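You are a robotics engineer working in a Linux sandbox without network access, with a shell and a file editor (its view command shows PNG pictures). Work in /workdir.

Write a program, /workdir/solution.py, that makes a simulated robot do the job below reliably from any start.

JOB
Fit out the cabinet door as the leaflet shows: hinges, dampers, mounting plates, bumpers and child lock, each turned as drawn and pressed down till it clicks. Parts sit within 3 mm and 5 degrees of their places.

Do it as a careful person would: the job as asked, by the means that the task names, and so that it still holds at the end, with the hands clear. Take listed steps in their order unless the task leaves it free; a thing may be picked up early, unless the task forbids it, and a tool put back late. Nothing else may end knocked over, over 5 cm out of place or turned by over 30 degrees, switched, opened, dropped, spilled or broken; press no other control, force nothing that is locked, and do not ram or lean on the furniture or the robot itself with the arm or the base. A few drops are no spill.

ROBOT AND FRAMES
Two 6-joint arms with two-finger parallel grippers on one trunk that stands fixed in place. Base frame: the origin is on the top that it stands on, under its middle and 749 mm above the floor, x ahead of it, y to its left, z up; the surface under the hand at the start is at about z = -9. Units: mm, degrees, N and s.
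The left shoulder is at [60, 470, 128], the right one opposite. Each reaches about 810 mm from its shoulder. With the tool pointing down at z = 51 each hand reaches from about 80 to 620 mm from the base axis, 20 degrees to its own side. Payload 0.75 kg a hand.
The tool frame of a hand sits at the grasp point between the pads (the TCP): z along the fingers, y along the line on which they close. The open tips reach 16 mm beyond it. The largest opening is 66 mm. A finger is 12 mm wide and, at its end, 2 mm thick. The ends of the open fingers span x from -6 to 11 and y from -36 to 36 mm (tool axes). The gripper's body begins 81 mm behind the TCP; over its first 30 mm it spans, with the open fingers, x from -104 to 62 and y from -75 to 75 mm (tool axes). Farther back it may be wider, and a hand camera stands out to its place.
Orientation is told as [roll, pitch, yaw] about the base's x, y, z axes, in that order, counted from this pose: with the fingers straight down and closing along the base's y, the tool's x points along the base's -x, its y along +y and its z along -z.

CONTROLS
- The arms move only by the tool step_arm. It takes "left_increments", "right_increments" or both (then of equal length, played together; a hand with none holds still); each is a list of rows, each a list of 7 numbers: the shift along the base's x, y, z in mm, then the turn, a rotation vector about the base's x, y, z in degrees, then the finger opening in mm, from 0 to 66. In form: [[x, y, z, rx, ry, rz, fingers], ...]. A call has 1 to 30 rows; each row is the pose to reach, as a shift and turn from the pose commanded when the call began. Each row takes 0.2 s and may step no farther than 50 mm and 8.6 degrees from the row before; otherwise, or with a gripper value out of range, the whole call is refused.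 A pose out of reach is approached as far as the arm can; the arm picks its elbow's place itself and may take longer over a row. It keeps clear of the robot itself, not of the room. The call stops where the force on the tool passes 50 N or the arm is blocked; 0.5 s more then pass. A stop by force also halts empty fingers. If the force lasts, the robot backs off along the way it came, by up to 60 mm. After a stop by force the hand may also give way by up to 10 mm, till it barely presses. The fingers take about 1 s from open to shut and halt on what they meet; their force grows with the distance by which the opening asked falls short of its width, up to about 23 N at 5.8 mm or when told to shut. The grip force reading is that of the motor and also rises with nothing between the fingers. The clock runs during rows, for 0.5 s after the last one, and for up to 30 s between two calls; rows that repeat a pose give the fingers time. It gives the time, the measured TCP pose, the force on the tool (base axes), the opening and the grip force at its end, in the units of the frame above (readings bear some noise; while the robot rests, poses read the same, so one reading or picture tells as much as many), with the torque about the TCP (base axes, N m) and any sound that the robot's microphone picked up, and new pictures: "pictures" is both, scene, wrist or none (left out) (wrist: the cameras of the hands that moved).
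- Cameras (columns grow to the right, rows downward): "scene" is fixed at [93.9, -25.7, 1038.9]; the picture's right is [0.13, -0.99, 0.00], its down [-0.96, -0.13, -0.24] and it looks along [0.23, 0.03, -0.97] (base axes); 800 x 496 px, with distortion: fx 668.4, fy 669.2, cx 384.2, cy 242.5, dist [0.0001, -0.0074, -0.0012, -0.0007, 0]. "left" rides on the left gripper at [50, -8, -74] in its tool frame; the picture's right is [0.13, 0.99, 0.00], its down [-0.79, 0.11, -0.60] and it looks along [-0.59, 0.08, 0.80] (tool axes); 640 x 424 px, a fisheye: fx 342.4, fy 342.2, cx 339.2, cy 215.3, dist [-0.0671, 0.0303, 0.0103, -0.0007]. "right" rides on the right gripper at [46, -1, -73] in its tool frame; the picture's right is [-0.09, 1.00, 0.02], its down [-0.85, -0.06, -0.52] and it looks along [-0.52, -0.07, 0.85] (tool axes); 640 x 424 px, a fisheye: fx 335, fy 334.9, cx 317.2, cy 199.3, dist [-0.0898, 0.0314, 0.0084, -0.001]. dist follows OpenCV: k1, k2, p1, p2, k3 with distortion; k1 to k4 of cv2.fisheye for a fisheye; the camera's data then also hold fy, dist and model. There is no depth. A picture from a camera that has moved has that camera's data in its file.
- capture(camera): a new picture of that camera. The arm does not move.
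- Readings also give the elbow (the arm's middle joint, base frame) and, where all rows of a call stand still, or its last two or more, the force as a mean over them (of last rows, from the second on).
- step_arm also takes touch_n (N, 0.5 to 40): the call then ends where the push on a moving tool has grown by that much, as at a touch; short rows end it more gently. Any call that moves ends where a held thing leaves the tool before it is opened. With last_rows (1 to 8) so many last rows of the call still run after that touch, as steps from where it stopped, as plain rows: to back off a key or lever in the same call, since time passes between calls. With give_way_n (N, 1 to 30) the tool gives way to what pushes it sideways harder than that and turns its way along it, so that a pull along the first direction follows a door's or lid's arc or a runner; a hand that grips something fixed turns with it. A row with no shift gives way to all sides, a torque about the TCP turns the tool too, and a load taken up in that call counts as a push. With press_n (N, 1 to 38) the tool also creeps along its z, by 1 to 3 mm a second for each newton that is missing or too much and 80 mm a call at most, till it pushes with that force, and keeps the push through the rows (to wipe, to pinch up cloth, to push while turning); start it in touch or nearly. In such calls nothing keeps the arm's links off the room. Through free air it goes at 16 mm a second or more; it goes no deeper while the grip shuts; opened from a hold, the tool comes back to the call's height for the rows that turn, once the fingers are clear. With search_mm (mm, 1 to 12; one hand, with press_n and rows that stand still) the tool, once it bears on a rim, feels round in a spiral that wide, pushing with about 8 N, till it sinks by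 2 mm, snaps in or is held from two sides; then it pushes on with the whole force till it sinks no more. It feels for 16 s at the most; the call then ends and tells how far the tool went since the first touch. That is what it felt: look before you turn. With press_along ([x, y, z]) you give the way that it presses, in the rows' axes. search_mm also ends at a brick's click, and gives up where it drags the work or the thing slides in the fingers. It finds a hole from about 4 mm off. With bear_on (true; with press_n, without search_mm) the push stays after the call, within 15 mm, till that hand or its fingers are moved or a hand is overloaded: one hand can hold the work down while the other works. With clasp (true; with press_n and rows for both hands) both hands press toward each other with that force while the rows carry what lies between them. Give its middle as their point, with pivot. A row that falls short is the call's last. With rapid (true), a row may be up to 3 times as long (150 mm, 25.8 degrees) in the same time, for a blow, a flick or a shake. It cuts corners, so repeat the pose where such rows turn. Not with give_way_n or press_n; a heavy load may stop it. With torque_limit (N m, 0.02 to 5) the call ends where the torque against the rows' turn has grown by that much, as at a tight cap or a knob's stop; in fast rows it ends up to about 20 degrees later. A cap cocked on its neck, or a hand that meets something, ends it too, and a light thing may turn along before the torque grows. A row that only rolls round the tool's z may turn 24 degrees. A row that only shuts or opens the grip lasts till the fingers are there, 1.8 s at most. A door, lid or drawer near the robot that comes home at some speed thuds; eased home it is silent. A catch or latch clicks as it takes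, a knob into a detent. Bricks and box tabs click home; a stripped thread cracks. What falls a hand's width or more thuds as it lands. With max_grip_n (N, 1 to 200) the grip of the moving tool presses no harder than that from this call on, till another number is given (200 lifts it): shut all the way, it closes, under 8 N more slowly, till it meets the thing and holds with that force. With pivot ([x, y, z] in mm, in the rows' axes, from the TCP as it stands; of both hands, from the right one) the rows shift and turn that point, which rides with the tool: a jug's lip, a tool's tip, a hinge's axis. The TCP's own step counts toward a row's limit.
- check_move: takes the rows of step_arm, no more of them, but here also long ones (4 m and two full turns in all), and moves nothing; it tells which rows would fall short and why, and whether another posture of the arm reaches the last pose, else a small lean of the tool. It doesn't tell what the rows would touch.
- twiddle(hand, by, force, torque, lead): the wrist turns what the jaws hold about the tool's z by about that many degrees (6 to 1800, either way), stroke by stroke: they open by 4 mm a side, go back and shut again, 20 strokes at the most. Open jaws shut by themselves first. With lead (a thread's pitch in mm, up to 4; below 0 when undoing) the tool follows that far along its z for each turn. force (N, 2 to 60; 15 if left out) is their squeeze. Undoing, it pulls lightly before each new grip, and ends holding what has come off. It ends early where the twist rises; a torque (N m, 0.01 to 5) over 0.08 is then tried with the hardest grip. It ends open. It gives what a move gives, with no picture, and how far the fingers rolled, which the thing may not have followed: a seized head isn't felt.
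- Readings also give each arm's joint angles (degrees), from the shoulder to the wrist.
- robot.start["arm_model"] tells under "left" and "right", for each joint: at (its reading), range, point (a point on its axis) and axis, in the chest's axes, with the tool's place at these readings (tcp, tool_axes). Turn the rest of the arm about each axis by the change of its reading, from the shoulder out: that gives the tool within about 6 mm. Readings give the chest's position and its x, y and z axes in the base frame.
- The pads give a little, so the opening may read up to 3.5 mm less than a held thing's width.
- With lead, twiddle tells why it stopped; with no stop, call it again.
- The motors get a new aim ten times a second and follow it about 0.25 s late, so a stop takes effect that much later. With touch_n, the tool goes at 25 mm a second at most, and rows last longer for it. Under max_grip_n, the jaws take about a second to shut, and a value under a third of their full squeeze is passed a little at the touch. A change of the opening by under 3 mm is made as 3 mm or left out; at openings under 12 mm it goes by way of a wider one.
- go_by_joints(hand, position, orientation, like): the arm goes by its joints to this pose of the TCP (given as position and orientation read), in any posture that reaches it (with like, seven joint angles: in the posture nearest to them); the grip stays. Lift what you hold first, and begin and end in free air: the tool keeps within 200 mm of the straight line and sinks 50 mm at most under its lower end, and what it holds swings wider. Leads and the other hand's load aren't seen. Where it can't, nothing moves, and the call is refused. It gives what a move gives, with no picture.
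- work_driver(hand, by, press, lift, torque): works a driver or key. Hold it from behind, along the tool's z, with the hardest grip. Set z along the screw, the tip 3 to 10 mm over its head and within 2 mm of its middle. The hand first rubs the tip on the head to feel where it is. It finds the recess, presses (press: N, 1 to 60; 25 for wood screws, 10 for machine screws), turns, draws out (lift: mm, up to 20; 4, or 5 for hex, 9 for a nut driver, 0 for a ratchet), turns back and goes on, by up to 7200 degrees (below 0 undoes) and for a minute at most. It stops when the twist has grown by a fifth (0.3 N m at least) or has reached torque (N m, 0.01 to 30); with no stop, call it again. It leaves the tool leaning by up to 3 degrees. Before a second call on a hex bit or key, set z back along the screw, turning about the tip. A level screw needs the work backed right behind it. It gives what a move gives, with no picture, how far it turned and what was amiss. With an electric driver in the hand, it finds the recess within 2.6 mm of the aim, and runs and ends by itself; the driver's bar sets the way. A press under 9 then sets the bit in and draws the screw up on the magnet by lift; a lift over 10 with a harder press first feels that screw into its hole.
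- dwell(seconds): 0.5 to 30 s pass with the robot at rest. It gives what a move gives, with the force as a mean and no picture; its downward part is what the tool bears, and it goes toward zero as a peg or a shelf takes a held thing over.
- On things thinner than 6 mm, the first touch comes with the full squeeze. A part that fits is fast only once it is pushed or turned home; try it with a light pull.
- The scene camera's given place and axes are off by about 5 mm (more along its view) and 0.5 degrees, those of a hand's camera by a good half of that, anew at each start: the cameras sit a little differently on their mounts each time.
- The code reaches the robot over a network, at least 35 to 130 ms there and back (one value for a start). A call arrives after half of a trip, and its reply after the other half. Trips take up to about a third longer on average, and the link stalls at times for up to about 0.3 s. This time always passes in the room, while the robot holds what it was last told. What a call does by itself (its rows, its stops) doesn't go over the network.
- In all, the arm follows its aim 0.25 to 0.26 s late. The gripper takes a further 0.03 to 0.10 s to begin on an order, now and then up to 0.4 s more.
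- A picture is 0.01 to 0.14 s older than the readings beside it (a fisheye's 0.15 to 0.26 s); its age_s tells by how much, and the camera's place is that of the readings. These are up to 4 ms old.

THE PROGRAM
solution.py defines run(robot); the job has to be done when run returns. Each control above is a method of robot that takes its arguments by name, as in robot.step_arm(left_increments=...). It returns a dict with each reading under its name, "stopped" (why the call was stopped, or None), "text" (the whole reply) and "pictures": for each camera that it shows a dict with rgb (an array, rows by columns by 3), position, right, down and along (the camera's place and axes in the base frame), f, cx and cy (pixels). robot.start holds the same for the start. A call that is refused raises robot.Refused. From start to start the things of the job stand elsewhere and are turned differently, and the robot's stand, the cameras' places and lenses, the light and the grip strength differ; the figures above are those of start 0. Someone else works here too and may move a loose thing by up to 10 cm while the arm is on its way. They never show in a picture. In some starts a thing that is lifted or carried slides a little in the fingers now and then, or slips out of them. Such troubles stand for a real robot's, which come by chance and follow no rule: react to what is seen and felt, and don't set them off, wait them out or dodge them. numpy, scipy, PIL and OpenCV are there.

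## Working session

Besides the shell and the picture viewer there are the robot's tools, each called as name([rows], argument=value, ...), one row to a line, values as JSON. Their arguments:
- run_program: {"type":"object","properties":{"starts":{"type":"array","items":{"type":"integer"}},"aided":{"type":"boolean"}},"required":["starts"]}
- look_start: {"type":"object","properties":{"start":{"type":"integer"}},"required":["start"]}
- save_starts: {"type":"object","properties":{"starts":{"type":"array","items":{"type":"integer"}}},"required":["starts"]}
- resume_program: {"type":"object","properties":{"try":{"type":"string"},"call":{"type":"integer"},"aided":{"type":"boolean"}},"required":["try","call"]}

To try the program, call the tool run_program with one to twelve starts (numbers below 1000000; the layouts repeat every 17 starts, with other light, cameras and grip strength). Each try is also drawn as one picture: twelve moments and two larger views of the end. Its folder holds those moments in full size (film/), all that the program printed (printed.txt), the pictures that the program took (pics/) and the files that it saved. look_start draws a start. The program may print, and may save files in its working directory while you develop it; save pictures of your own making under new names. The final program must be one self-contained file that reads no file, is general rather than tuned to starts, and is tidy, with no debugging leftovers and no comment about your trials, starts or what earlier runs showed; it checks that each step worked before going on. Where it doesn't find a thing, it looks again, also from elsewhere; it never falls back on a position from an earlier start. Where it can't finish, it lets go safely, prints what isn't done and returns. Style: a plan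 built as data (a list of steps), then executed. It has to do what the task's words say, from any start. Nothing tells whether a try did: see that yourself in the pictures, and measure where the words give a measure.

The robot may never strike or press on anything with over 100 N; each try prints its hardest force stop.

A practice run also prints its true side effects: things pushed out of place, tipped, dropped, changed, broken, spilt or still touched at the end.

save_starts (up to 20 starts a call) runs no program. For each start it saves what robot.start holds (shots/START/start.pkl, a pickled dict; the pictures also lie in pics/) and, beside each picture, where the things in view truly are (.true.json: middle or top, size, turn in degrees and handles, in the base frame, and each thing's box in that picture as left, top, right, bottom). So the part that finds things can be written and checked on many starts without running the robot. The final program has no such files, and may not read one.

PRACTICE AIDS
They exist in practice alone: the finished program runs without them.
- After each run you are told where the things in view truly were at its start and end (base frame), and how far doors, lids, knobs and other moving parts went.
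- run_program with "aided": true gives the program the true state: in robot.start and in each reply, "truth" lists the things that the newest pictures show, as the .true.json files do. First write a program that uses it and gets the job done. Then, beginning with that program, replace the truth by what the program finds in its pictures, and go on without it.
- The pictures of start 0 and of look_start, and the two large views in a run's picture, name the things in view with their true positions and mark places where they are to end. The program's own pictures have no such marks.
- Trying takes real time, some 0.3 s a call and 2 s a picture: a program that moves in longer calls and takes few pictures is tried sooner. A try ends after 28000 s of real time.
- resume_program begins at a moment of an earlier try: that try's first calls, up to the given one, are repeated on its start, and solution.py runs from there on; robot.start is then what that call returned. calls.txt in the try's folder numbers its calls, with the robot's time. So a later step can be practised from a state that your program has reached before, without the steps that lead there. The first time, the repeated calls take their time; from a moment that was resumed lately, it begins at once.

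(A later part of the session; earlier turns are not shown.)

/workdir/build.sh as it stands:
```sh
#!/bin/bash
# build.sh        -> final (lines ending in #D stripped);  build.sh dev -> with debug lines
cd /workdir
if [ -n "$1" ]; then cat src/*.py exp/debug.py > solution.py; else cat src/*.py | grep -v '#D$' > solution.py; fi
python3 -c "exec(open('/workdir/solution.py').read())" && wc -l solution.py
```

View /workdir/runs/031_start346/film.png

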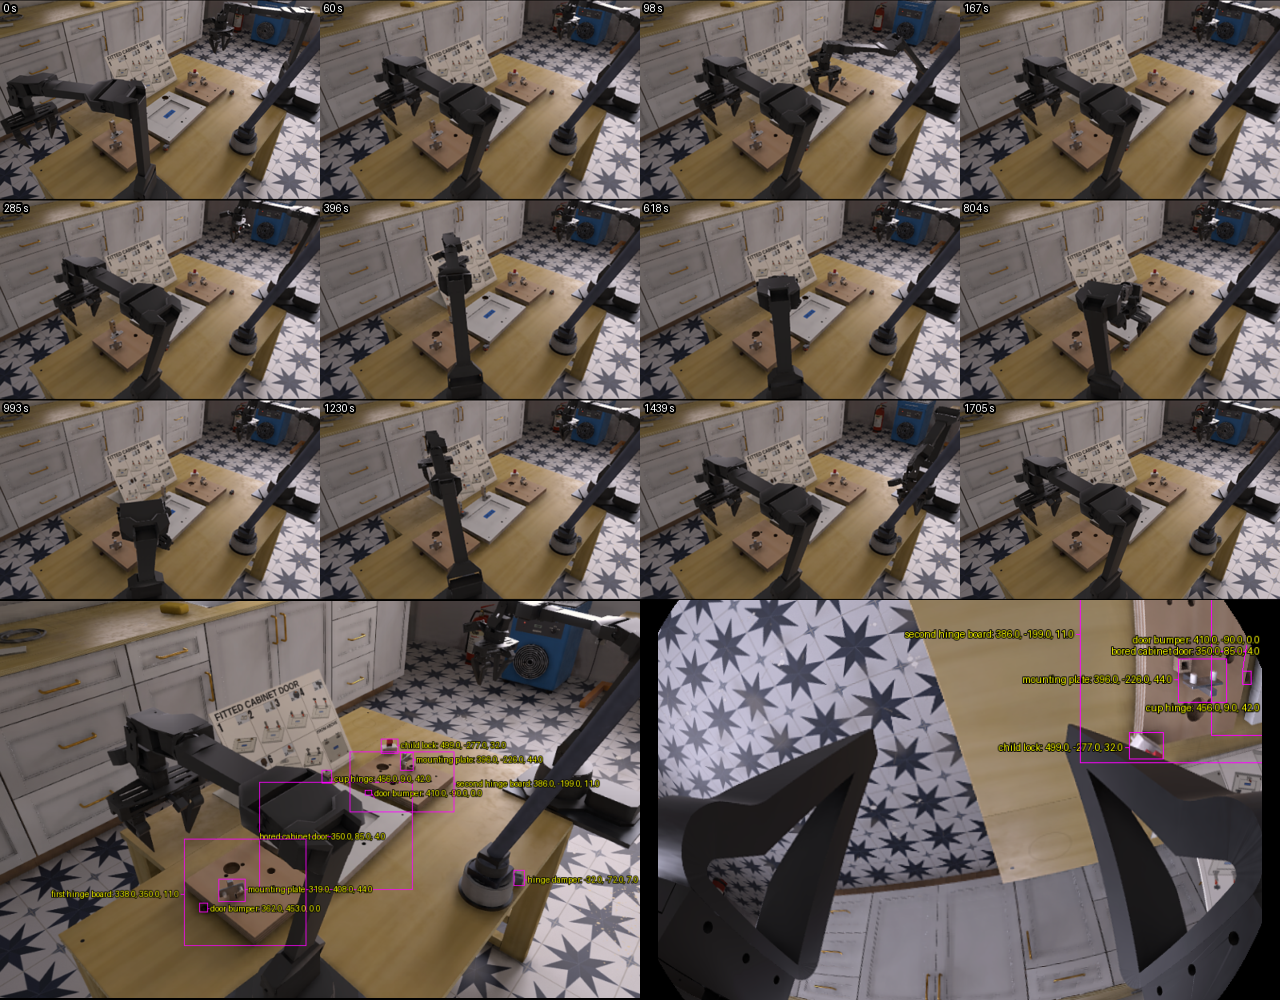

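```bash
cd /workdir; ls tmp/DROP tmp/USE_CACHE 2>&1; ./lg 031_start347 | awk '$2>=1396 && $2<1560' | cut -c1-140; ./st 031; diff -r tmp/src_v6 src
```

```text
ls: cannot access 'tmp/DROP': No such file or directory
ls: cannot access 'tmp/USE_CACHE': No such file or directory
2006 1396 gauge [-0.7 -0.2 0.1] sight -0.94 [-1 -0.3 9.2] 
2013 1404 tap [0 0.] [0.3 0.2 -1.1] [-0.2 -0.2 0.1] [-1.7 -3.3 8 ] 
2020 1411 tap [-0.5 -0.2] [-0.1 0.2 -4.3] [-0.1 0.1 0.1] [0.7 -1.4 2.9] 
2022 1413 down [-0.2 0.1 1.2] [-0.2 -0.7 3.1] clicks 0 {0:2.7(-0.0,0.4) 0:1.2(0.0,0.3)}
2048 1430 examine [233 179 14.] bumper 4 1 0.81/40/37 up [0 0 1.] off [0.1 -0.2 0.1 0.5 -0.1 -59.8] 
2062 1444 press left tilt 0 [-0.8 -0.1 0.3] [-1 4 9.6] clicks 1 {2:1.4 <heard: snap> 6:0.3}
2064 1446 ===== fit the second bumper 
2090 1460 examine [439 -115 -0.] bumper 4 2 0.44/9/16 up [0 0 -1.] off [0.1 -0.3 0.6 3.1 -0.7 -14.5] 
2090 1460 plan R~5 (439,-114)up+0+0-1 t0 o4 c4.6 > (184,-146)up+0+0-1 t1 o7 c1.4 | R15 t39^ o7 c1.4 > (329,-209)up+0+1+0 t50v o7 c2.2 | R15 
2128 1466 pick 0.51/4 [-0.1 -0.1 0 0 0 0 ] 
2135 1473 at [0.2 0.2 -0.1 0 0.2 0.1] [-0.6 0 2.6] 
2136 1474 shut [0.5 0.6 0.7 -0.2 0.2 0.1] [-3.6 -2.9 1.9] gap 3.7/5.2 
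2140 1477 load hidden 18 18 
2140 1477 release R~5 > (184,-146)up+0+0-1 t1 o7 c1.4 | R15 t39^ o7 c1.4 > (349,-221)up+0+1+0 t50v o7 c2.2 | R15 t49v o7 c1.9 > SEAT t40^ o7
2152 1481 load hidden 18 18 
2155 1484 load hidden 18 18 
2161 1491 down [0.4 0.6 -0.2] [-0.3 0 13.1] clicks 0 
2180 1506 examine [185 -145 -1.] bumper 4 1 0.73/46/44 up [0 0 -1.] off [0.4 0 -0.3 -0.1 0.2 2 ] 
2180 1506 plan R15 (184,-145)up+0+0-1 t39^ o7 c1.2 > (329,-209)up+0-1+0 t50v o7 c2.2 | R15 t50v o7 c1.9 > SEAT t40^ o7 c1.0 
2194 1513 pick 0.78/18 [-0.3 -0.2 0 -0.1 0 0 ] 
2201 1520 at [0.1 -0.5 -0.7 0.1 0.2 0.2] [2.2 8.2 -3.2] 
2202 1521 shut [0.2 -0.6 -0.5 0.1 0.1 0.2] [3.7 8.9 -0.5] gap 13.0/14.7 
2205 1524 load 0.71/13 gap 13.0 {still 0.71/13}
2205 1524 release R14 > (329,-209)up+0-1+0 t49v o7 c2.2 | R15 t50v o7 c1.9 > SEAT t40^ o7 c1.0 
2216 1528 load 0.61/9 [-0.2 0.1 -0.1 -0.1 0 -0.2] gap 13.1 
2221 1532 load 0.62/9 gap 13.1 
2228 1539 down [0.7 -1.1 0 ] [-1.8 -1 10.1] clicks 0 
2251 1555 examine [331 -211 23.] bumper 4 1 0.73/44/45 up [0.1 1 0 ] off [0.4 0.2 -0.1 0.4 -2.7 -175 ] 
2251 1555 plan R15 (329,-211)up+0-1+0 t51v o7 c3.6 > SEAT t40^ o7 c1.0 
031_start343 taps 19 gauges 9 snaps 9 pops 0 presses 9 picks 19 examine 32 surveys 6
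031_start345 taps 17 gauges 9 snaps 9 pops 0 presses 9 picks 19 examine 34 surveys 6
031_start346 taps 4 gauges 3 snaps 3 pops 0 presses 3 picks 6 examine 26 surveys 4
031_start347 taps 30 gauges 11 snaps 10 pops 1 presses 11 picks 18 examine 33 surveys 4
031_start348 taps 11 gauges 9 snaps 9 pops 0 presses 9 picks 14 examine 28 surveys 3
031_start350 taps 16 gauges 10 snaps 9 pops 0 presses 8 picks 23 examine 36 surveys 6
031_start352 taps 16 gauges 9 snaps 9 pops 0 presses 9 picks 17 examine 29 surveys 4
031_start354 taps 18 gauges 10 snaps 9 pops 0 presses 9 picks 24 examine 38 surveys 6
diff -r tmp/src_v6/30_models.py src/30_models.py
35c35
<               box((side * 33, side * 51), (-12.3, 2.5), (BOARD_TOP, 36), "wood")]
---
>               box((side * 30.7, side * 49.3), (-12.1, 4.1), (BOARD_TOP, 36), "wood")]
37c37
<     return solids, bores(holes, BOARD_TOP) + [(rectangle((side * 36, side * 48), (-9.3, -0.5), 36), Z, "hole")]
---
>     return solids, bores(holes, BOARD_TOP) + [(rectangle((side * 34, side * 46), (-8.8, 0.8), 36), Z, "hole")]
134,135c134,135
<     ("left board", "plate"): [pose(turn(Z, yaw), (-42, -4.9, BOARD_TOP)) for yaw in (0, 180)],
<     ("right board", "plate"): [pose(turn(Z, yaw), (42, -4.9, BOARD_TOP)) for yaw in (0, 180)],
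---
>     ("left board", "plate"): [pose(turn(Z, yaw), (-40, -4, BOARD_TOP)) for yaw in (0, 180)],
>     ("right board", "plate"): [pose(turn(Z, yaw), (40, -4, BOARD_TOP)) for yaw in (0, 180)],
diff -r tmp/src_v6/70_world.py src/70_world.py
140a141,144
>     def seats(self, kind):
>         """The poses in which such parts are to end."""
>         return [self.door.pose @ pose(None, np.multiply(place, self.scale)) for place in SEATS[kind]]
> 
diff -r tmp/src_v6/76_parts.py src/76_parts.py
134,136c134,140
< def without_rims(world, view):
<     """The view with the rims of the slabs' holes blanked, which could pass for round parts."""
<     mask = view.field.astype(np.uint8)
---
> def without_decoys(world, view, neighbours):
>     """The view without what could pass for a small part: the rims of holes, the boards' sockets and the neighbours' edges."""
>     mask = np.ones(view.field.shape, np.uint8)
> 
>     def outline(points):
>         return cv2.convexHull(view.project(points).round().astype(np.int32))
> 
140,142c144,150
<                 pixels = view.project(apply(slab.pose, hole.points[ring])).round().astype(np.int32)
<                 cv2.polylines(mask, [cv2.convexHull(pixels)], True, 0, 4)
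<     return view.varied(field=mask > 0)
---
>                 cv2.polylines(mask, [outline(apply(slab.pose, hole.points[ring]))], True, 0)
>         for socket in (solid for solid in slab.shape.solids if solid.radius < 20):
>             cv2.fillConvexPoly(mask, outline(apply(slab.pose, socket.points)), 0)
>     for part in neighbours:
>         column, row = Trace(part.shape, part.pose, view.varied(screens=[]), 0).pixels.round().astype(int).T
>         mask[row, column] = 0
>     return view.varied(field=view.field & (cv2.erode(mask, cv2.getStructuringElement(cv2.MORPH_ELLIPSE, (5, 5))) > 0))
153c161
<     """The best fit of such a part near a spot, from the likeliest poses and from those hinted at."""
---
>     """The best fit of such a part near a spot, from the likeliest poses, the seats there and the poses hinted at."""
156c164,165
<     views = [without_rims(world, view) for view in best_views([world.screened(view) for view in views], around, 4)]
---
>     neighbours = [part for part in world.parts if kind == "bumper" and np.linalg.norm(part.centre - spot) < 100]
>     views = [without_decoys(world, view, neighbours) for view in best_views([world.screened(view) for view in views], around, 4)]
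159c168,169
<         for T in [*hints, *pose_guesses(world, kind, spot, views, ups)[:count]]:
---
>         seats = [T for T in world.seats(kind) if np.linalg.norm((T[:3, 3] - spot)[:2]) < 30]
>         for T in [*hints, *seats, *pose_guesses(world, kind, spot, views, ups)[:count]]:
165a176,183
> def sight_cost(world, spot, eye, eyes):
>     """How poorly a camera shows a spot: from afar, past other things, at a bad slant or much as from the other eyes."""
>     around = spot + np.array(list(itertools.product((-6, 0, 6), (-6, 0, 6), (0,))))
>     hidden = np.any([thing.hides(around, eye) for thing in world.things], axis=0).mean()
>     likeness = sum(max(22 - angle(eye - spot, other - spot), 0) for other in eyes)
>     return np.linalg.norm(eye - spot) + 120 * hidden + 1.5 * abs(angle(eye - spot, Z) - 27) + likeness
> 
> 
167c185,187
<     """Pictures of a spot from all round, from other sides each time, with the hand at least that high over the table."""
---
>     """Pictures of a spot from all round, from other sides each time, with the hand at least that high over the table.
> 
>     A nearly straight elbow is avoided, since the camera's place is less certain with it."""
171,172c191
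<     cloud, postures = world.cloud(arm), []
<     around = spot + np.array(list(itertools.product((-6, 0, 6), (-6, 0, 6), (0,))))
---
>     cloud, postures, eyes = world.cloud(arm), [], []
181,183c200,201
<                     hidden = np.any([thing.hides(around, eye) for thing in world.things], axis=0).mean()
<                     slant = abs(angle(eye - spot, Z) - 27)
<                     choices.append((distance + 120 * hidden + 1.5 * slant + 0.4 * np.abs([twist, lean, roll]).sum(), q))
---
>                     strain = 0.4 * np.abs([twist, lean, roll]).sum() + 8 * max(41 - q[2], 0)
>                     choices.append((sight_cost(world, spot, eye, eyes) + strain, q, eye))
185c203,206
<         postures += [q for _, q in sorted(choices, key=lambda choice: choice[0])[:1]]
---
>         if choices:
>             _, q, eye = min(choices, key=lambda choice: choice[0])
>             postures.append(q)
>             eyes.append(eye)
237c258
<         known = visited + [part.centre for part in world.parts]
---
>         known = visited + [part.centre for part in world.parts if not part.clicked]
diff -r tmp/src_v6/80_planner.py src/80_planner.py
27c27
<                        [(Y, 1), (-Z, 0), (Z, 20)]),
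---
>                        [(Y, 1), (-Y, 1), (-Z, 0), (Z, 20)]),
diff -r tmp/src_v6/84_handling.py src/84_handling.py
68a69,75
> def doubt(world, part):
>     """Notes that a part was not as expected; every second time, it has to be found anew."""
>     world.searched.append((part.centre, True))
>     if len(world.searches(part.centre)) % 2 == 0:
>         world.parts.remove(part)
> 
> 
71,72c78,79
<     arm, grasp = hold.arm, replace(hold.grasp, pose=inverse(part.pose) @ hold.tool)
<     arm.opening = hold.opening
---
>     arm, grasp = hold.arm, hold.grasp
>     arm.opening, part.pose = hold.opening, hold.place.pose
78a86
>         doubt(world, part)
90,93c98,99
<     if arm.gap < 1.5:
<         world.searched.append((part.centre, True))
<         if len(world.searches(part.centre)) % 2 == 0:
<             world.parts.remove(part)
---
>     if not 1.5 < arm.gap < grasp.width + 3:
>         doubt(world, part)
176c182
<     for _ in range(12):
---
>     for tap in range(1, 13):
188c194
<         if sunk:
---
>         if sunk or tap % 4 == 0:
205,208c211,217
<     home = place.final and arm.clicks > clicks
<     world.parts.append(Thing(arm.load.kind, arm.load.shape, goal() if home else arm.tool @ arm.load.pose, home))
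<     arm.load = None
<     withdraw(arm, hold.opening)
---
>     part, arm.load = replace(arm.load, pose=arm.tool @ arm.load.pose), None
>     world.parts.append(part)
>     try:
>         withdraw(arm, hold.opening)
>     finally:
>         if place.final and arm.clicks > clicks:
>             part.pose, part.clicked = goal(), True
230,232c239,243
<     if arm.clicks > clicks or part.presses > 1 and -1.5 < proud < 0.3:
<         part.pose, part.clicked = seat(), True
<     arm.slide(shifted(home, 25 * Z), 8)
---
>     try:
>         arm.slide(shifted(home, 25 * Z), 8)
>     finally:
>         if arm.clicks > clicks or part.presses > 1 and -1.5 < proud < 0.4 * (part.presses - 1):
>             part.pose, part.clicked = seat(), True
diff -r tmp/src_v6/90_job.py src/90_job.py
4,5c4
<     T = world.door.pose @ pose(None, np.multiply(SEATS[kind][index], world.scale))
<     return Place(T, 0, HANDLING[kind].depth * world.scale, world.door, True)
---
>     return Place(world.seats(kind)[index], 0, HANDLING[kind].depth * world.scale, world.door, True)
17c16
<     seats = [seat_of(world, kind, i).pose[:3, 3] for i in range(COUNTS[kind])]
---
>     seats = [seat[:3, 3] for seat in world.seats(kind)]
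```

```bash
cd /workdir && ls tmp/DROP tmp/USE_CACHE 2>&1; ./build.sh && wc -l solution.py && grep -n "#D\|open(\|pickle\|np.load\|np.save\|imwrite" solution.py | head; python -c "import ast;ast.parse(open('solution.py').read());print('ok')"; cp solution.py tmp/final_v7.py
```

```text
ls: cannot access 'tmp/DROP': No such file or directory
ls: cannot access 'tmp/USE_CACHE': No such file or directory
2325 solution.py
2325 solution.py
ok
```

```bash
cd /workdir && cmp solution.py tmp/final_v7.py && echo same && ls runs | tail -5
```

```text
same
031_start347
031_start348
031_start350
031_start352
031_start354
```

run_program(starts=[360,361,362,363,364,365,366,367])

```text
start 360: the simulator could not run this start; take another

start 361: the simulator could not run this start; take another

start 362: the simulator could not run this start; take another

start 363: the simulator could not run this start; take another

start 364: the simulator could not run this start; take another

start 365: the simulator could not run this start; take another

start 366: the simulator could not run this start; take another

start 367: the simulator could not run this start; take another
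```

```bash
cd /workdir && ls runs | tail -12; export OMP_NUM_THREADS=1 OPENBLAS_NUM_THREADS=1; time python -c "import solution; print(solution.run)"; df -h /workdir /tmp | cat; free -m; ps aux --sort=-%mem | head -5
```

```text
031_start348
031_start350
031_start352
031_start354
032_start360
032_start361
032_start362
032_start363
032_start364
032_start365
032_start366
032_start367
<function run at 0x7f21c9bb9800>
Filesystem      Size  Used Avail Use% Mounted on
/dev/vda        252G   17G   65G  21% /
/dev/vda        252G   17G   65G  21% /
               total        used        free      shared  buff/cache   available
Mem:            3984         458        3197          13         624        3526
Swap:              0           0           0
USER       PID %CPU %MEM    VSZ   RSS TTY      STAT START   TIME COMMAND
root         1  0.6  0.3  68288 15280 ?        S<Ll 02:31   7:09 /process_api --firecracker-init --addr 0.0.0.0:2024 --max-ws-buffer-size 32768 --block-local-connections --log-vsock-port 5002 --control-vsock-port 5001 --listen-vsock-port 2024 --tcp-readiness-only --auth-required
agent      450  0.0  0.1   6196  5228 ?        Ss   02:31   0:00 bash /dev/fd/3
agent    13153  0.0  0.1   7112  4236 ?        R    21:25   0:00 ps aux --sort=-%mem
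real	0m0.508s
user	0m0.367s
sys	0m0.068s
```

```bash
cd /workdir && for d in runs/032_*; do echo $d; ls -la $d | head; done | head -60; du -sh /workdir /workdir/* | sort -h | tail
```

```text
runs/032_start360
total 176
drwxr-xr-x   4 agent agent   4096 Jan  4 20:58 .
drwxr-xr-x 134 agent agent   4096 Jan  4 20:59 ..
drwxr-xr-x   2 agent agent  36864 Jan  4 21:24 .link
drwxr-xr-x   2 agent agent  12288 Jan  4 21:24 pics
-rw-r--r--   1 agent agent     57 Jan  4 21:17 printed.txt
-rw-r--r--   1 agent agent 113787 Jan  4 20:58 solution.py
runs/032_start361
total 176
drwxr-xr-x   4 agent agent   4096 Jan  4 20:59 .
drwxr-xr-x 134 agent agent   4096 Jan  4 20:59 ..
drwxr-xr-x   2 agent agent  36864 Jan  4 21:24 .link
drwxr-xr-x   2 agent agent  12288 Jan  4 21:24 pics
-rw-r--r--   1 agent agent     57 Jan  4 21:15 printed.txt
-rw-r--r--   1 agent agent 113787 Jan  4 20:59 solution.py
runs/032_start362
total 172
drwxr-xr-x   4 agent agent   4096 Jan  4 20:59 .
drwxr-xr-x 134 agent agent   4096 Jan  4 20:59 ..
drwxr-xr-x   2 agent agent  36864 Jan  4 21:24 .link
drwxr-xr-x   2 agent agent  12288 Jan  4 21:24 pics
-rw-r--r--   1 agent agent      0 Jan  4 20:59 printed.txt
-rw-r--r--   1 agent agent 113787 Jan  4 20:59 solution.py
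runs/032_start363
total 176
drwxr-xr-x   4 agent agent   4096 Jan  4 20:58 .
drwxr-xr-x 134 agent agent   4096 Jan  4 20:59 ..
drwxr-xr-x   2 agent agent  36864 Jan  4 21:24 .link
drwxr-xr-x   2 agent agent  12288 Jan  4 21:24 pics
-rw-r--r--   1 agent agent     52 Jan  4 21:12 printed.txt
-rw-r--r--   1 agent agent 113787 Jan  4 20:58 solution.py
runs/032_start364
total 176
drwxr-xr-x   4 agent agent   4096 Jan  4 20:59 .
drwxr-xr-x 134 agent agent   4096 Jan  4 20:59 ..
drwxr-xr-x   2 agent agent  36864 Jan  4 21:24 .link
drwxr-xr-x   2 agent agent  12288 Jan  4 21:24 pics
-rw-r--r--   1 agent agent    228 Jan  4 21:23 printed.txt
-rw-r--r--   1 agent agent 113787 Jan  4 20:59 solution.py
runs/032_start365
total 176
drwxr-xr-x   4 agent agent   4096 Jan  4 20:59 .
drwxr-xr-x 134 agent agent   4096 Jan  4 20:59 ..
drwxr-xr-x   2 agent agent  36864 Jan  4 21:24 .link
drwxr-xr-x   2 agent agent  12288 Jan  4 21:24 pics
-rw-r--r--   1 agent agent    113 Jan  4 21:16 printed.txt
-rw-r--r--   1 agent agent 113787 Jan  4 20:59 solution.py
runs/032_start366
total 172
drwxr-xr-x   4 agent agent   4096 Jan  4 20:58 .
drwxr-xr-x 134 agent agent   4096 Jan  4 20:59 ..
drwxr-xr-x   2 agent agent  36864 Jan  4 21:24 .link
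drwxr-xr-x   2 agent agent  12288 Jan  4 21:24 pics
-rw-r--r--   1 agent agent      0 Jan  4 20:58 printed.txt
-rw-r--r--   1 agent agent 113787 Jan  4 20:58 solution.py
runs/032_start367
total 180
drwxr-xr-x   4 agent agent   4096 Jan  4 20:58 .
drwxr-xr-x 134 agent agent   4096 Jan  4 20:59 ..
16G	/workdir
```

```bash
cd /workdir && for d in runs/032_*; do echo "== $d pics: $(ls $d/pics | wc -l) last: $(ls -t $d/pics | head -1)"; cat $d/printed.txt; done; echo; for d in runs/028_*; do echo "$d $(ls $d/pics | wc -l)"; done
```

```text
== runs/032_start360 pics: 286 last: 000_left.json
fit the first damper: the damper has slid in the fingers
== runs/032_start361 pics: 300 last: 000_left.json
fit the first damper: the damper has slid in the fingers
== runs/032_start362 pics: 294 last: 000_left.json
== runs/032_start363 pics: 322 last: 000_left.json
fit the second hinge: the left board has been moved
== runs/032_start364 pics: 316 last: 000_left.json
fit the first mounting plate: the left arm stopped: stopped in row 6 (left hand): the held thing left the tool; the commanded pose is now the measured one
fit the first mounting plate: the plate has slipped out of the left hand
== runs/032_start365 pics: 304 last: 000_left.json
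fit the second hinge: the hinge has slid in the fingers
fit the first damper: the damper has slid in the fingers
== runs/032_start366 pics: 304 last: 000_left.json
== runs/032_start367 pics: 350 last: 000_left.json
fit the first hinge: the hinge has slid in the fingers
fit the first damper: the damper is not where it was

runs/028_start316 648
runs/028_start317 476
runs/028_start318 442
runs/028_start319 514
runs/028_start320 468
runs/028_start321 504
runs/028_start322 426
runs/028_start324 634
```

run_program(starts=[368,369,370,371,372,373])

```text
start 368: the program ran to its end; ended at 1950 s after 1405 calls; force stops 0; side effects: none; picture: runs/033_start368/film.png
truly, at the start (base frame, mm): bored cabinet door middle [292.0, 25.0, 2.0], turned -92.0 degrees; cup hinge middle [379.0, 305.0, 44.0], turned -97.0 degrees; cup hinge middle [349.0, -267.0, 44.0], turned -107.0 degrees; hinge damper middle [309.0, 445.0, 2.0], turned 18.0 degrees; hinge damper middle [161.0, -212.0, 2.0], turned -109.0 degrees; mounting plate middle [326.0, 337.0, 42.0], turned 93.0 degrees; mounting plate middle [279.0, -258.0, 42.0], turned 85.0 degrees; door bumper middle [229.0, 272.0, 16.0], turned 110.0 degrees; door bumper middle [229.0, -338.0, -2.0], turned -55.0 degrees; child lock middle [198.0, -264.0, 31.0], turned -107.0 degrees; first hinge board middle [311.0, 313.0, 10.0], turned -97.0 degrees; second hinge board middle [283.0, -247.0, 10.0], turned -107.0 degrees
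truly, at the end (base frame, mm): bored cabinet door middle [292.0, 24.0, 2.0], turned -92.0 degrees; cup hinge middle [391.0, 113.0, 41.0], turned -92.0 degrees; cup hinge middle [384.0, -71.0, 41.0], turned -93.0 degrees; hinge damper middle [380.0, 113.0, 20.0], turned -92.0 degrees; hinge damper middle [373.0, -71.0, 20.0], turned -93.0 degrees; mounting plate middle [417.0, 111.0, 62.0], turned -93.0 degrees; mounting plate middle [410.0, -73.0, 62.0], turned -92.0 degrees; door bumper middle [197.0, 163.0, 13.0], turned -147.0 degrees; door bumper middle [187.0, -107.0, 13.0], turned -29.0 degrees; child lock middle [205.0, 28.0, 28.0], turned -92.0 degrees; first hinge board middle [311.0, 313.0, 10.0], turned -97.0 degrees; second hinge board middle [283.0, -247.0, 10.0], turned -107.0 degrees
fit the second hinge: the hinge has slid in the fingers
fit the second mounting plate: the plate has slid in the fingers
The door is fitted out.

start 369: the program ran to its end; ended at 2029 s after 1320 calls; force stops 0; side effects: none; picture: runs/033_start369/film.png
truly, at the start (base frame, mm): bored cabinet door middle [403.0, 64.0, 5.0], turned -82.0 degrees; cup hinge middle [361.0, 346.0, 46.0], turned -88.0 degrees; cup hinge middle [434.0, -216.0, 46.0], turned -83.0 degrees; hinge damper middle [288.0, 293.0, 24.0], turned 111.0 degrees; hinge damper middle [506.0, -190.0, 8.0], turned 107.0 degrees; mounting plate middle [277.0, 369.0, 45.0], turned 94.0 degrees; mounting plate middle [375.0, -270.0, 45.0], turned 91.0 degrees; door bumper middle [430.0, 346.0, 1.0], turned 71.0 degrees; door bumper middle [332.0, -126.0, 1.0], turned 41.0 degrees; child lock middle [295.0, -269.0, 34.0], turned -85.0 degrees; second hinge board middle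 [367.0, -222.0, 12.0], turned -85.0 degrees; door leaflet middle [640.0, 24.0, 121.0], turned -84.0 degrees; first hinge board middle [293.0, 344.0, 12.0], turned -88.0 degrees
truly, at the end (base frame, mm): bored cabinet door middle [402.0, 64.0, 5.0], turned -83.0 degrees; cup hinge middle [485.0, 166.0, 43.0], turned -82.0 degrees; cup hinge middle [508.0, -14.0, 43.0], turned -83.0 degrees; hinge damper middle [474.0, 165.0, 23.0], turned -82.0 degrees; hinge damper middle [497.0, -16.0, 23.0], turned -82.0 degrees; mounting plate middle [510.0, 170.0, 64.0], turned -83.0 degrees; mounting plate middle [533.0, -11.0, 64.0], turned -83.0 degrees; door bumper middle [287.0, 184.0, 16.0], turned 57.0 degrees; door bumper middle [320.0, -81.0, 16.0], turned -38.0 degrees; child lock middle [317.0, 53.0, 31.0], turned -82.0 degrees; first hinge board middle [292.0, 344.0, 12.0], turned -88.0 degrees; second hinge board middle [366.0, -223.0, 12.0], turned -85.0 degrees
fit the second damper: the damper is not where it was
fit the second bumper: the bumper has slid in the fingers
The door is fitted out.

start 370: the program ran to its end; ended at 2145 s after 1373 calls; force stops 0; side effects: none; picture: runs/033_start370/film.png
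truly, at the start (base frame, mm): bored cabinet door middle [399.0, 99.0, 9.0], turned -80.0 degrees; cup hinge middle [406.0, 367.0, 52.0], turned -91.0 degrees; cup hinge middle [479.0, -162.0, 52.0], turned -77.0 degrees; hinge damper middle [311.0, 256.0, 9.0], turned 107.0 degrees; hinge damper middle [445.0, -293.0, 9.0], turned 91.0 degrees; mounting plate middle [349.0, 392.0, 50.0], turned 81.0 degrees; mounting plate middle [425.0, -199.0, 50.0], turned 103.0 degrees; door bumper middle [209.0, 351.0, 5.0], turned -1.0 degrees; door bumper middle [309.0, -298.0, 5.0], turned -54.0 degrees; child lock middle [266.0, -185.0, 12.0], turned 103.0 degrees; second hinge board middle [411.0, -175.0, 17.0], turned -79.0 degrees; door leaflet middle [638.0, 135.0, 123.0], turned -85.0 degrees; first hinge board middle [337.0, 368.0, 17.0], turned -91.0 degrees
truly, at the end (base frame, mm): bored cabinet door middle [399.0, 99.0, 9.0], turned -80.0 degrees; cup hinge middle [478.0, 208.0, 49.0], turned -80.0 degrees; cup hinge middle [512.0, 25.0, 49.0], turned -80.0 degrees; hinge damper middle [467.0, 206.0, 28.0], turned -79.0 degrees; hinge damper middle [175.0, 106.0, 9.0], turned -164.0 degrees; mounting plate middle [349.0, 392.0, 50.0], turned 81.0 degrees; mounting plate middle [425.0, -200.0, 50.0], turned 102.0 degrees; door bumper middle [209.0, 351.0, 5.0], turned -1.0 degrees; door bumper middle [309.0, -298.0, 5.0], turned -54.0 degrees; child lock middle [266.0, -185.0, 12.0], turned 103.0 degrees; first hinge board middle [337.0, 368.0, 17.0], turned -91.0 degrees; second hinge board middle [412.0, -176.0, 17.0], turned -79.0 degrees
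ool; the commanded pose is now the measured one
fit the first hinge: the hinge has slipped out of the left hand
fit the second hinge: the hinge has slid in the fingers
fit the second hinge: the right arm stopped: it does not get where it should
fit the second hinge: the right arm stopped: it does not get where it should
fit the second hinge: the left arm stopped: stopped in row 5 (left hand): the held thing left the tool; the commanded pose is now the measured one
fit the second hinge: the hinge has slipped out of the left hand
fit the second damper: the right arm stopped: it does not get where it should
fit the second damper: the right arm stopped: it does not get where it should
fit the second damper: the right arm stopped: it does not get where it should
fit the second damper: the right arm stopped: it does not get where it should
fit the second damper: the right arm stopped: it does not get where it should
fit the second damper: the right arm stopped: it does not get where it should
fit the second damper: the right arm stopped: it does not get where it should
fit the second damper: the right arm stopped: it does not get where it should
fit the second damper: the right arm stopped: it does not get where it should
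fit the second damper: the right arm stopped: it does not get where it should
fit the second damper: the right arm stopped: it does not get where it should
fit the second damper: the right arm stopped: it does not get where it should
fit the second damper: the right arm stopped: it does not get where it should
fit the second damper: the right arm stopped: it does not get where it should
fit the second damper: the right arm stopped: it does not get where it should
let go and take the hands clear: the damper has slid in the fingers
let go and take the hands clear: the damper has slid in the fingers
let go and take the hands clear: the right arm stopped: it does not get where it should
let go and take the hands clear: the right arm stopped: it does not get where it should
let go and take the hands clear: the right arm stopped: it does not get where it should
let go and take the hands clear: the right arm stopped: stopped in row 9 (right hand): the held thing left the tool; the commanded pose is now the measured one
let go and take the hands clear: the damper has slipped out of the right hand
Not done: fit the second damper; fit the first mounting plate; fit the second mounting plate; fit the first bumper; fit the second bumper; fit the child lock

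start 371: the program ran to its end; ended at 2386 s after 1699 calls; force stops 0; side effects: none; picture: runs/033_start371/film.png
truly, at the start (base frame, mm): bored cabinet door middle [292.0, 43.0, 9.0], turned -10.0 degrees; cup hinge middle [448.0, 277.0, 22.0], turned -144.0 degrees; cup hinge middle [401.0, -348.0, 10.0], turned 124.0 degrees; hinge damper middle [400.0, 290.0, 28.0], turned 0.0 degrees; hinge damper middle [236.0, -132.0, 12.0], turned -133.0 degrees; mounting plate middle [300.0, 331.0, 49.0], turned 155.0 degrees; mounting plate middle [309.0, -275.0, 49.0], turned 92.0 degrees; door bumper middle [243.0, 360.0, 6.0], turned -170.0 degrees; door bumper middle [158.0, -274.0, 6.0], turned -160.0 degrees; child lock middle [124.0, -327.0, 12.0], turned -79.0 degrees; first hinge board middle [355.0, 314.0, 17.0], turned -21.0 degrees; second hinge board middle [281.0, -240.0, 17.0], turned -83.0 degrees; door leaflet middle [583.0, -48.0, 129.0], turned -90.0 degrees
truly, at the end (base frame, mm): bored cabinet door middle [291.0, 46.0, 9.0], turned -10.0 degrees; cup hinge middle [218.0, 154.0, 48.0], turned -10.0 degrees; cup hinge middle [396.0, 124.0, 48.0], turned -9.0 degrees; hinge damper middle [395.0, 113.0, 28.0], turned -9.0 degrees; hinge damper middle [216.0, 143.0, 28.0], turned -10.0 degrees; mounting plate middle [222.0, 179.0, 68.0], turned -8.0 degrees; mounting plate middle [401.0, 149.0, 68.0], turned -9.0 degrees; door bumper middle [406.0, -74.0, 20.0], turned 106.0 degrees; door bumper middle [144.0, -30.0, 20.0], turned -34.0 degrees; child lock middle [277.0, -39.0, 35.0], turned -9.0 degrees; first hinge board middle [355.0, 314.0, 17.0], turned -21.0 degrees; second hinge board middle [281.0, -240.0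, 17.0], turned -83.0 degrees
fit the first bumper: the bumper has been moved
fit the first bumper: the bumper is not where it was
fit the child lock: the lock does not go in
fit the child lock: the lock does not go in
The door is fitted out.

start 372: the program ran to its end; ended at 2110 s after 1389 calls; force stops 0; side effects: none; picture: runs/033_start372/film.png
truly, at the start (base frame, mm): bored cabinet door middle [341.0, 24.0, 3.0], turned -85.0 degrees; cup hinge middle [375.0, 290.0, 46.0], turned -87.0 degrees; cup hinge middle [473.0, -172.0, 16.0], turned -138.0 degrees; hinge damper middle [403.0, 403.0, 3.0], turned -107.0 degrees; hinge damper middle [264.0, -363.0, 3.0], turned -125.0 degrees; mounting plate middle [296.0, 351.0, 45.0], turned 80.0 degrees; mounting plate middle [346.0, -300.0, 45.0], turned 108.0 degrees; door bumper middle [445.0, 216.0, -1.0], turned -148.0 degrees; door bumper middle [407.0, -222.0, 13.0], turned -5.0 degrees; child lock middle [272.0, -286.0, 33.0], turned -85.0 degrees; second hinge board middle [349.0, -237.0, 11.0], turned -85.0 degrees; first hinge board middle [303.0, 286.0, 11.0], turned -87.0 degrees; door leaflet middle [616.0, 30.0, 120.0], turned -85.0 degrees
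truly, at the end (base frame, mm): bored cabinet door middle [340.0, 23.0, 3.0], turned -85.0 degrees; cup hinge middle [432.0, 127.0, 43.0], turned -86.0 degrees; cup hinge middle [448.0, -65.0, 43.0], turned -86.0 degrees; hinge damper middle [420.0, 126.0, 22.0], turned -85.0 degrees; hinge damper middle [436.0, -66.0, 22.0], turned -86.0 degrees; mounting plate middle [459.0, 129.0, 65.0], turned -84.0 degrees; mounting plate middle [474.0, -63.0, 65.0], turned -86.0 degrees; door bumper middle [224.0, 155.0, 14.0], turned -173.0 degrees; door bumper middle [247.0, -126.0, 14.0], turned 135.0 degrees; child lock middle [249.0, 16.0, 30.0], turned -85.0 degrees; first hinge board middle [303.0, 287.0, 11.0], turned -87.0 degrees; second hinge board middle [349.0, -237.0, 11.0], turned -85.0 degrees
fit the second bumper: the bumper has slid in the fingers
The door is fitted out.

start 373: the program ran to its end; ended at 2368 s after 1590 calls; force stops 0; side effects: none; picture: runs/033_start373/film.png
truly, at the start (base frame, mm): bored cabinet door middle [328.0, 83.0, 10.0], turned -180.0 degrees; cup hinge middle [369.0, 341.0, 51.0], turned -79.0 degrees; cup hinge middle [435.0, -114.0, 20.0], turned 24.0 degrees; hinge damper middle [279.0, 435.0, 10.0], turned 176.0 degrees; hinge damper middle [363.0, -321.0, 10.0], turned -17.0 degrees; mounting plate middle [315.0, 379.0, 49.0], turned 97.0 degrees; mounting plate middle [309.0, -241.0, 49.0], turned 114.0 degrees; door bumper middle [301.0, 228.0, 7.0], turned -93.0 degrees; door bumper middle [296.0, -320.0, 8.0], turned -155.0 degrees; child lock middle [220.0, -268.0, 38.0], turned -82.0 degrees; second hinge board middle [287.0, -219.0, 18.0], turned -82.0 degrees; first hinge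 board middle [304.0, 332.0, 18.0], turned -82.0 degrees; door leaflet middle [582.0, -51.0, 123.0], turned -92.0 degrees
truly, at the end (base frame, mm): bored cabinet door middle [327.0, 80.0, 10.0], turned 179.0 degrees; cup hinge middle [414.0, -15.0, 48.0], turned 179.0 degrees; cup hinge middle [236.0, -11.0, 48.0], turned 179.0 degrees; hinge damper middle [236.0, -1.0, 28.0], turned 179.0 degrees; hinge damper middle [415.0, -5.0, 28.0], turned 179.0 degrees; mounting plate middle [236.0, -36.0, 68.0], turned -180.0 degrees; mounting plate middle [414.0, -40.0, 68.0], turned 178.0 degrees; door bumper middle [460.0, 174.0, 21.0], turned 85.0 degrees; door bumper middle [199.0, 180.0, 21.0], turned -44.0 degrees; child lock middle [329.0, 164.0, 36.0], turned 179.0 degrees; first hinge board middle [304.0, 332.0, 18.0], turned -82.0 degrees; second hinge board middle [287.0, -219.0, 18.0], turned -82.0 degrees
fit the first hinge: the hinge is not where it was
fit the first hinge: the hinge has slid in the fingers
fit the second damper: the damper has slid in the fingers
fit the first mounting plate: the plate does not go in
The door is fitted out.
```

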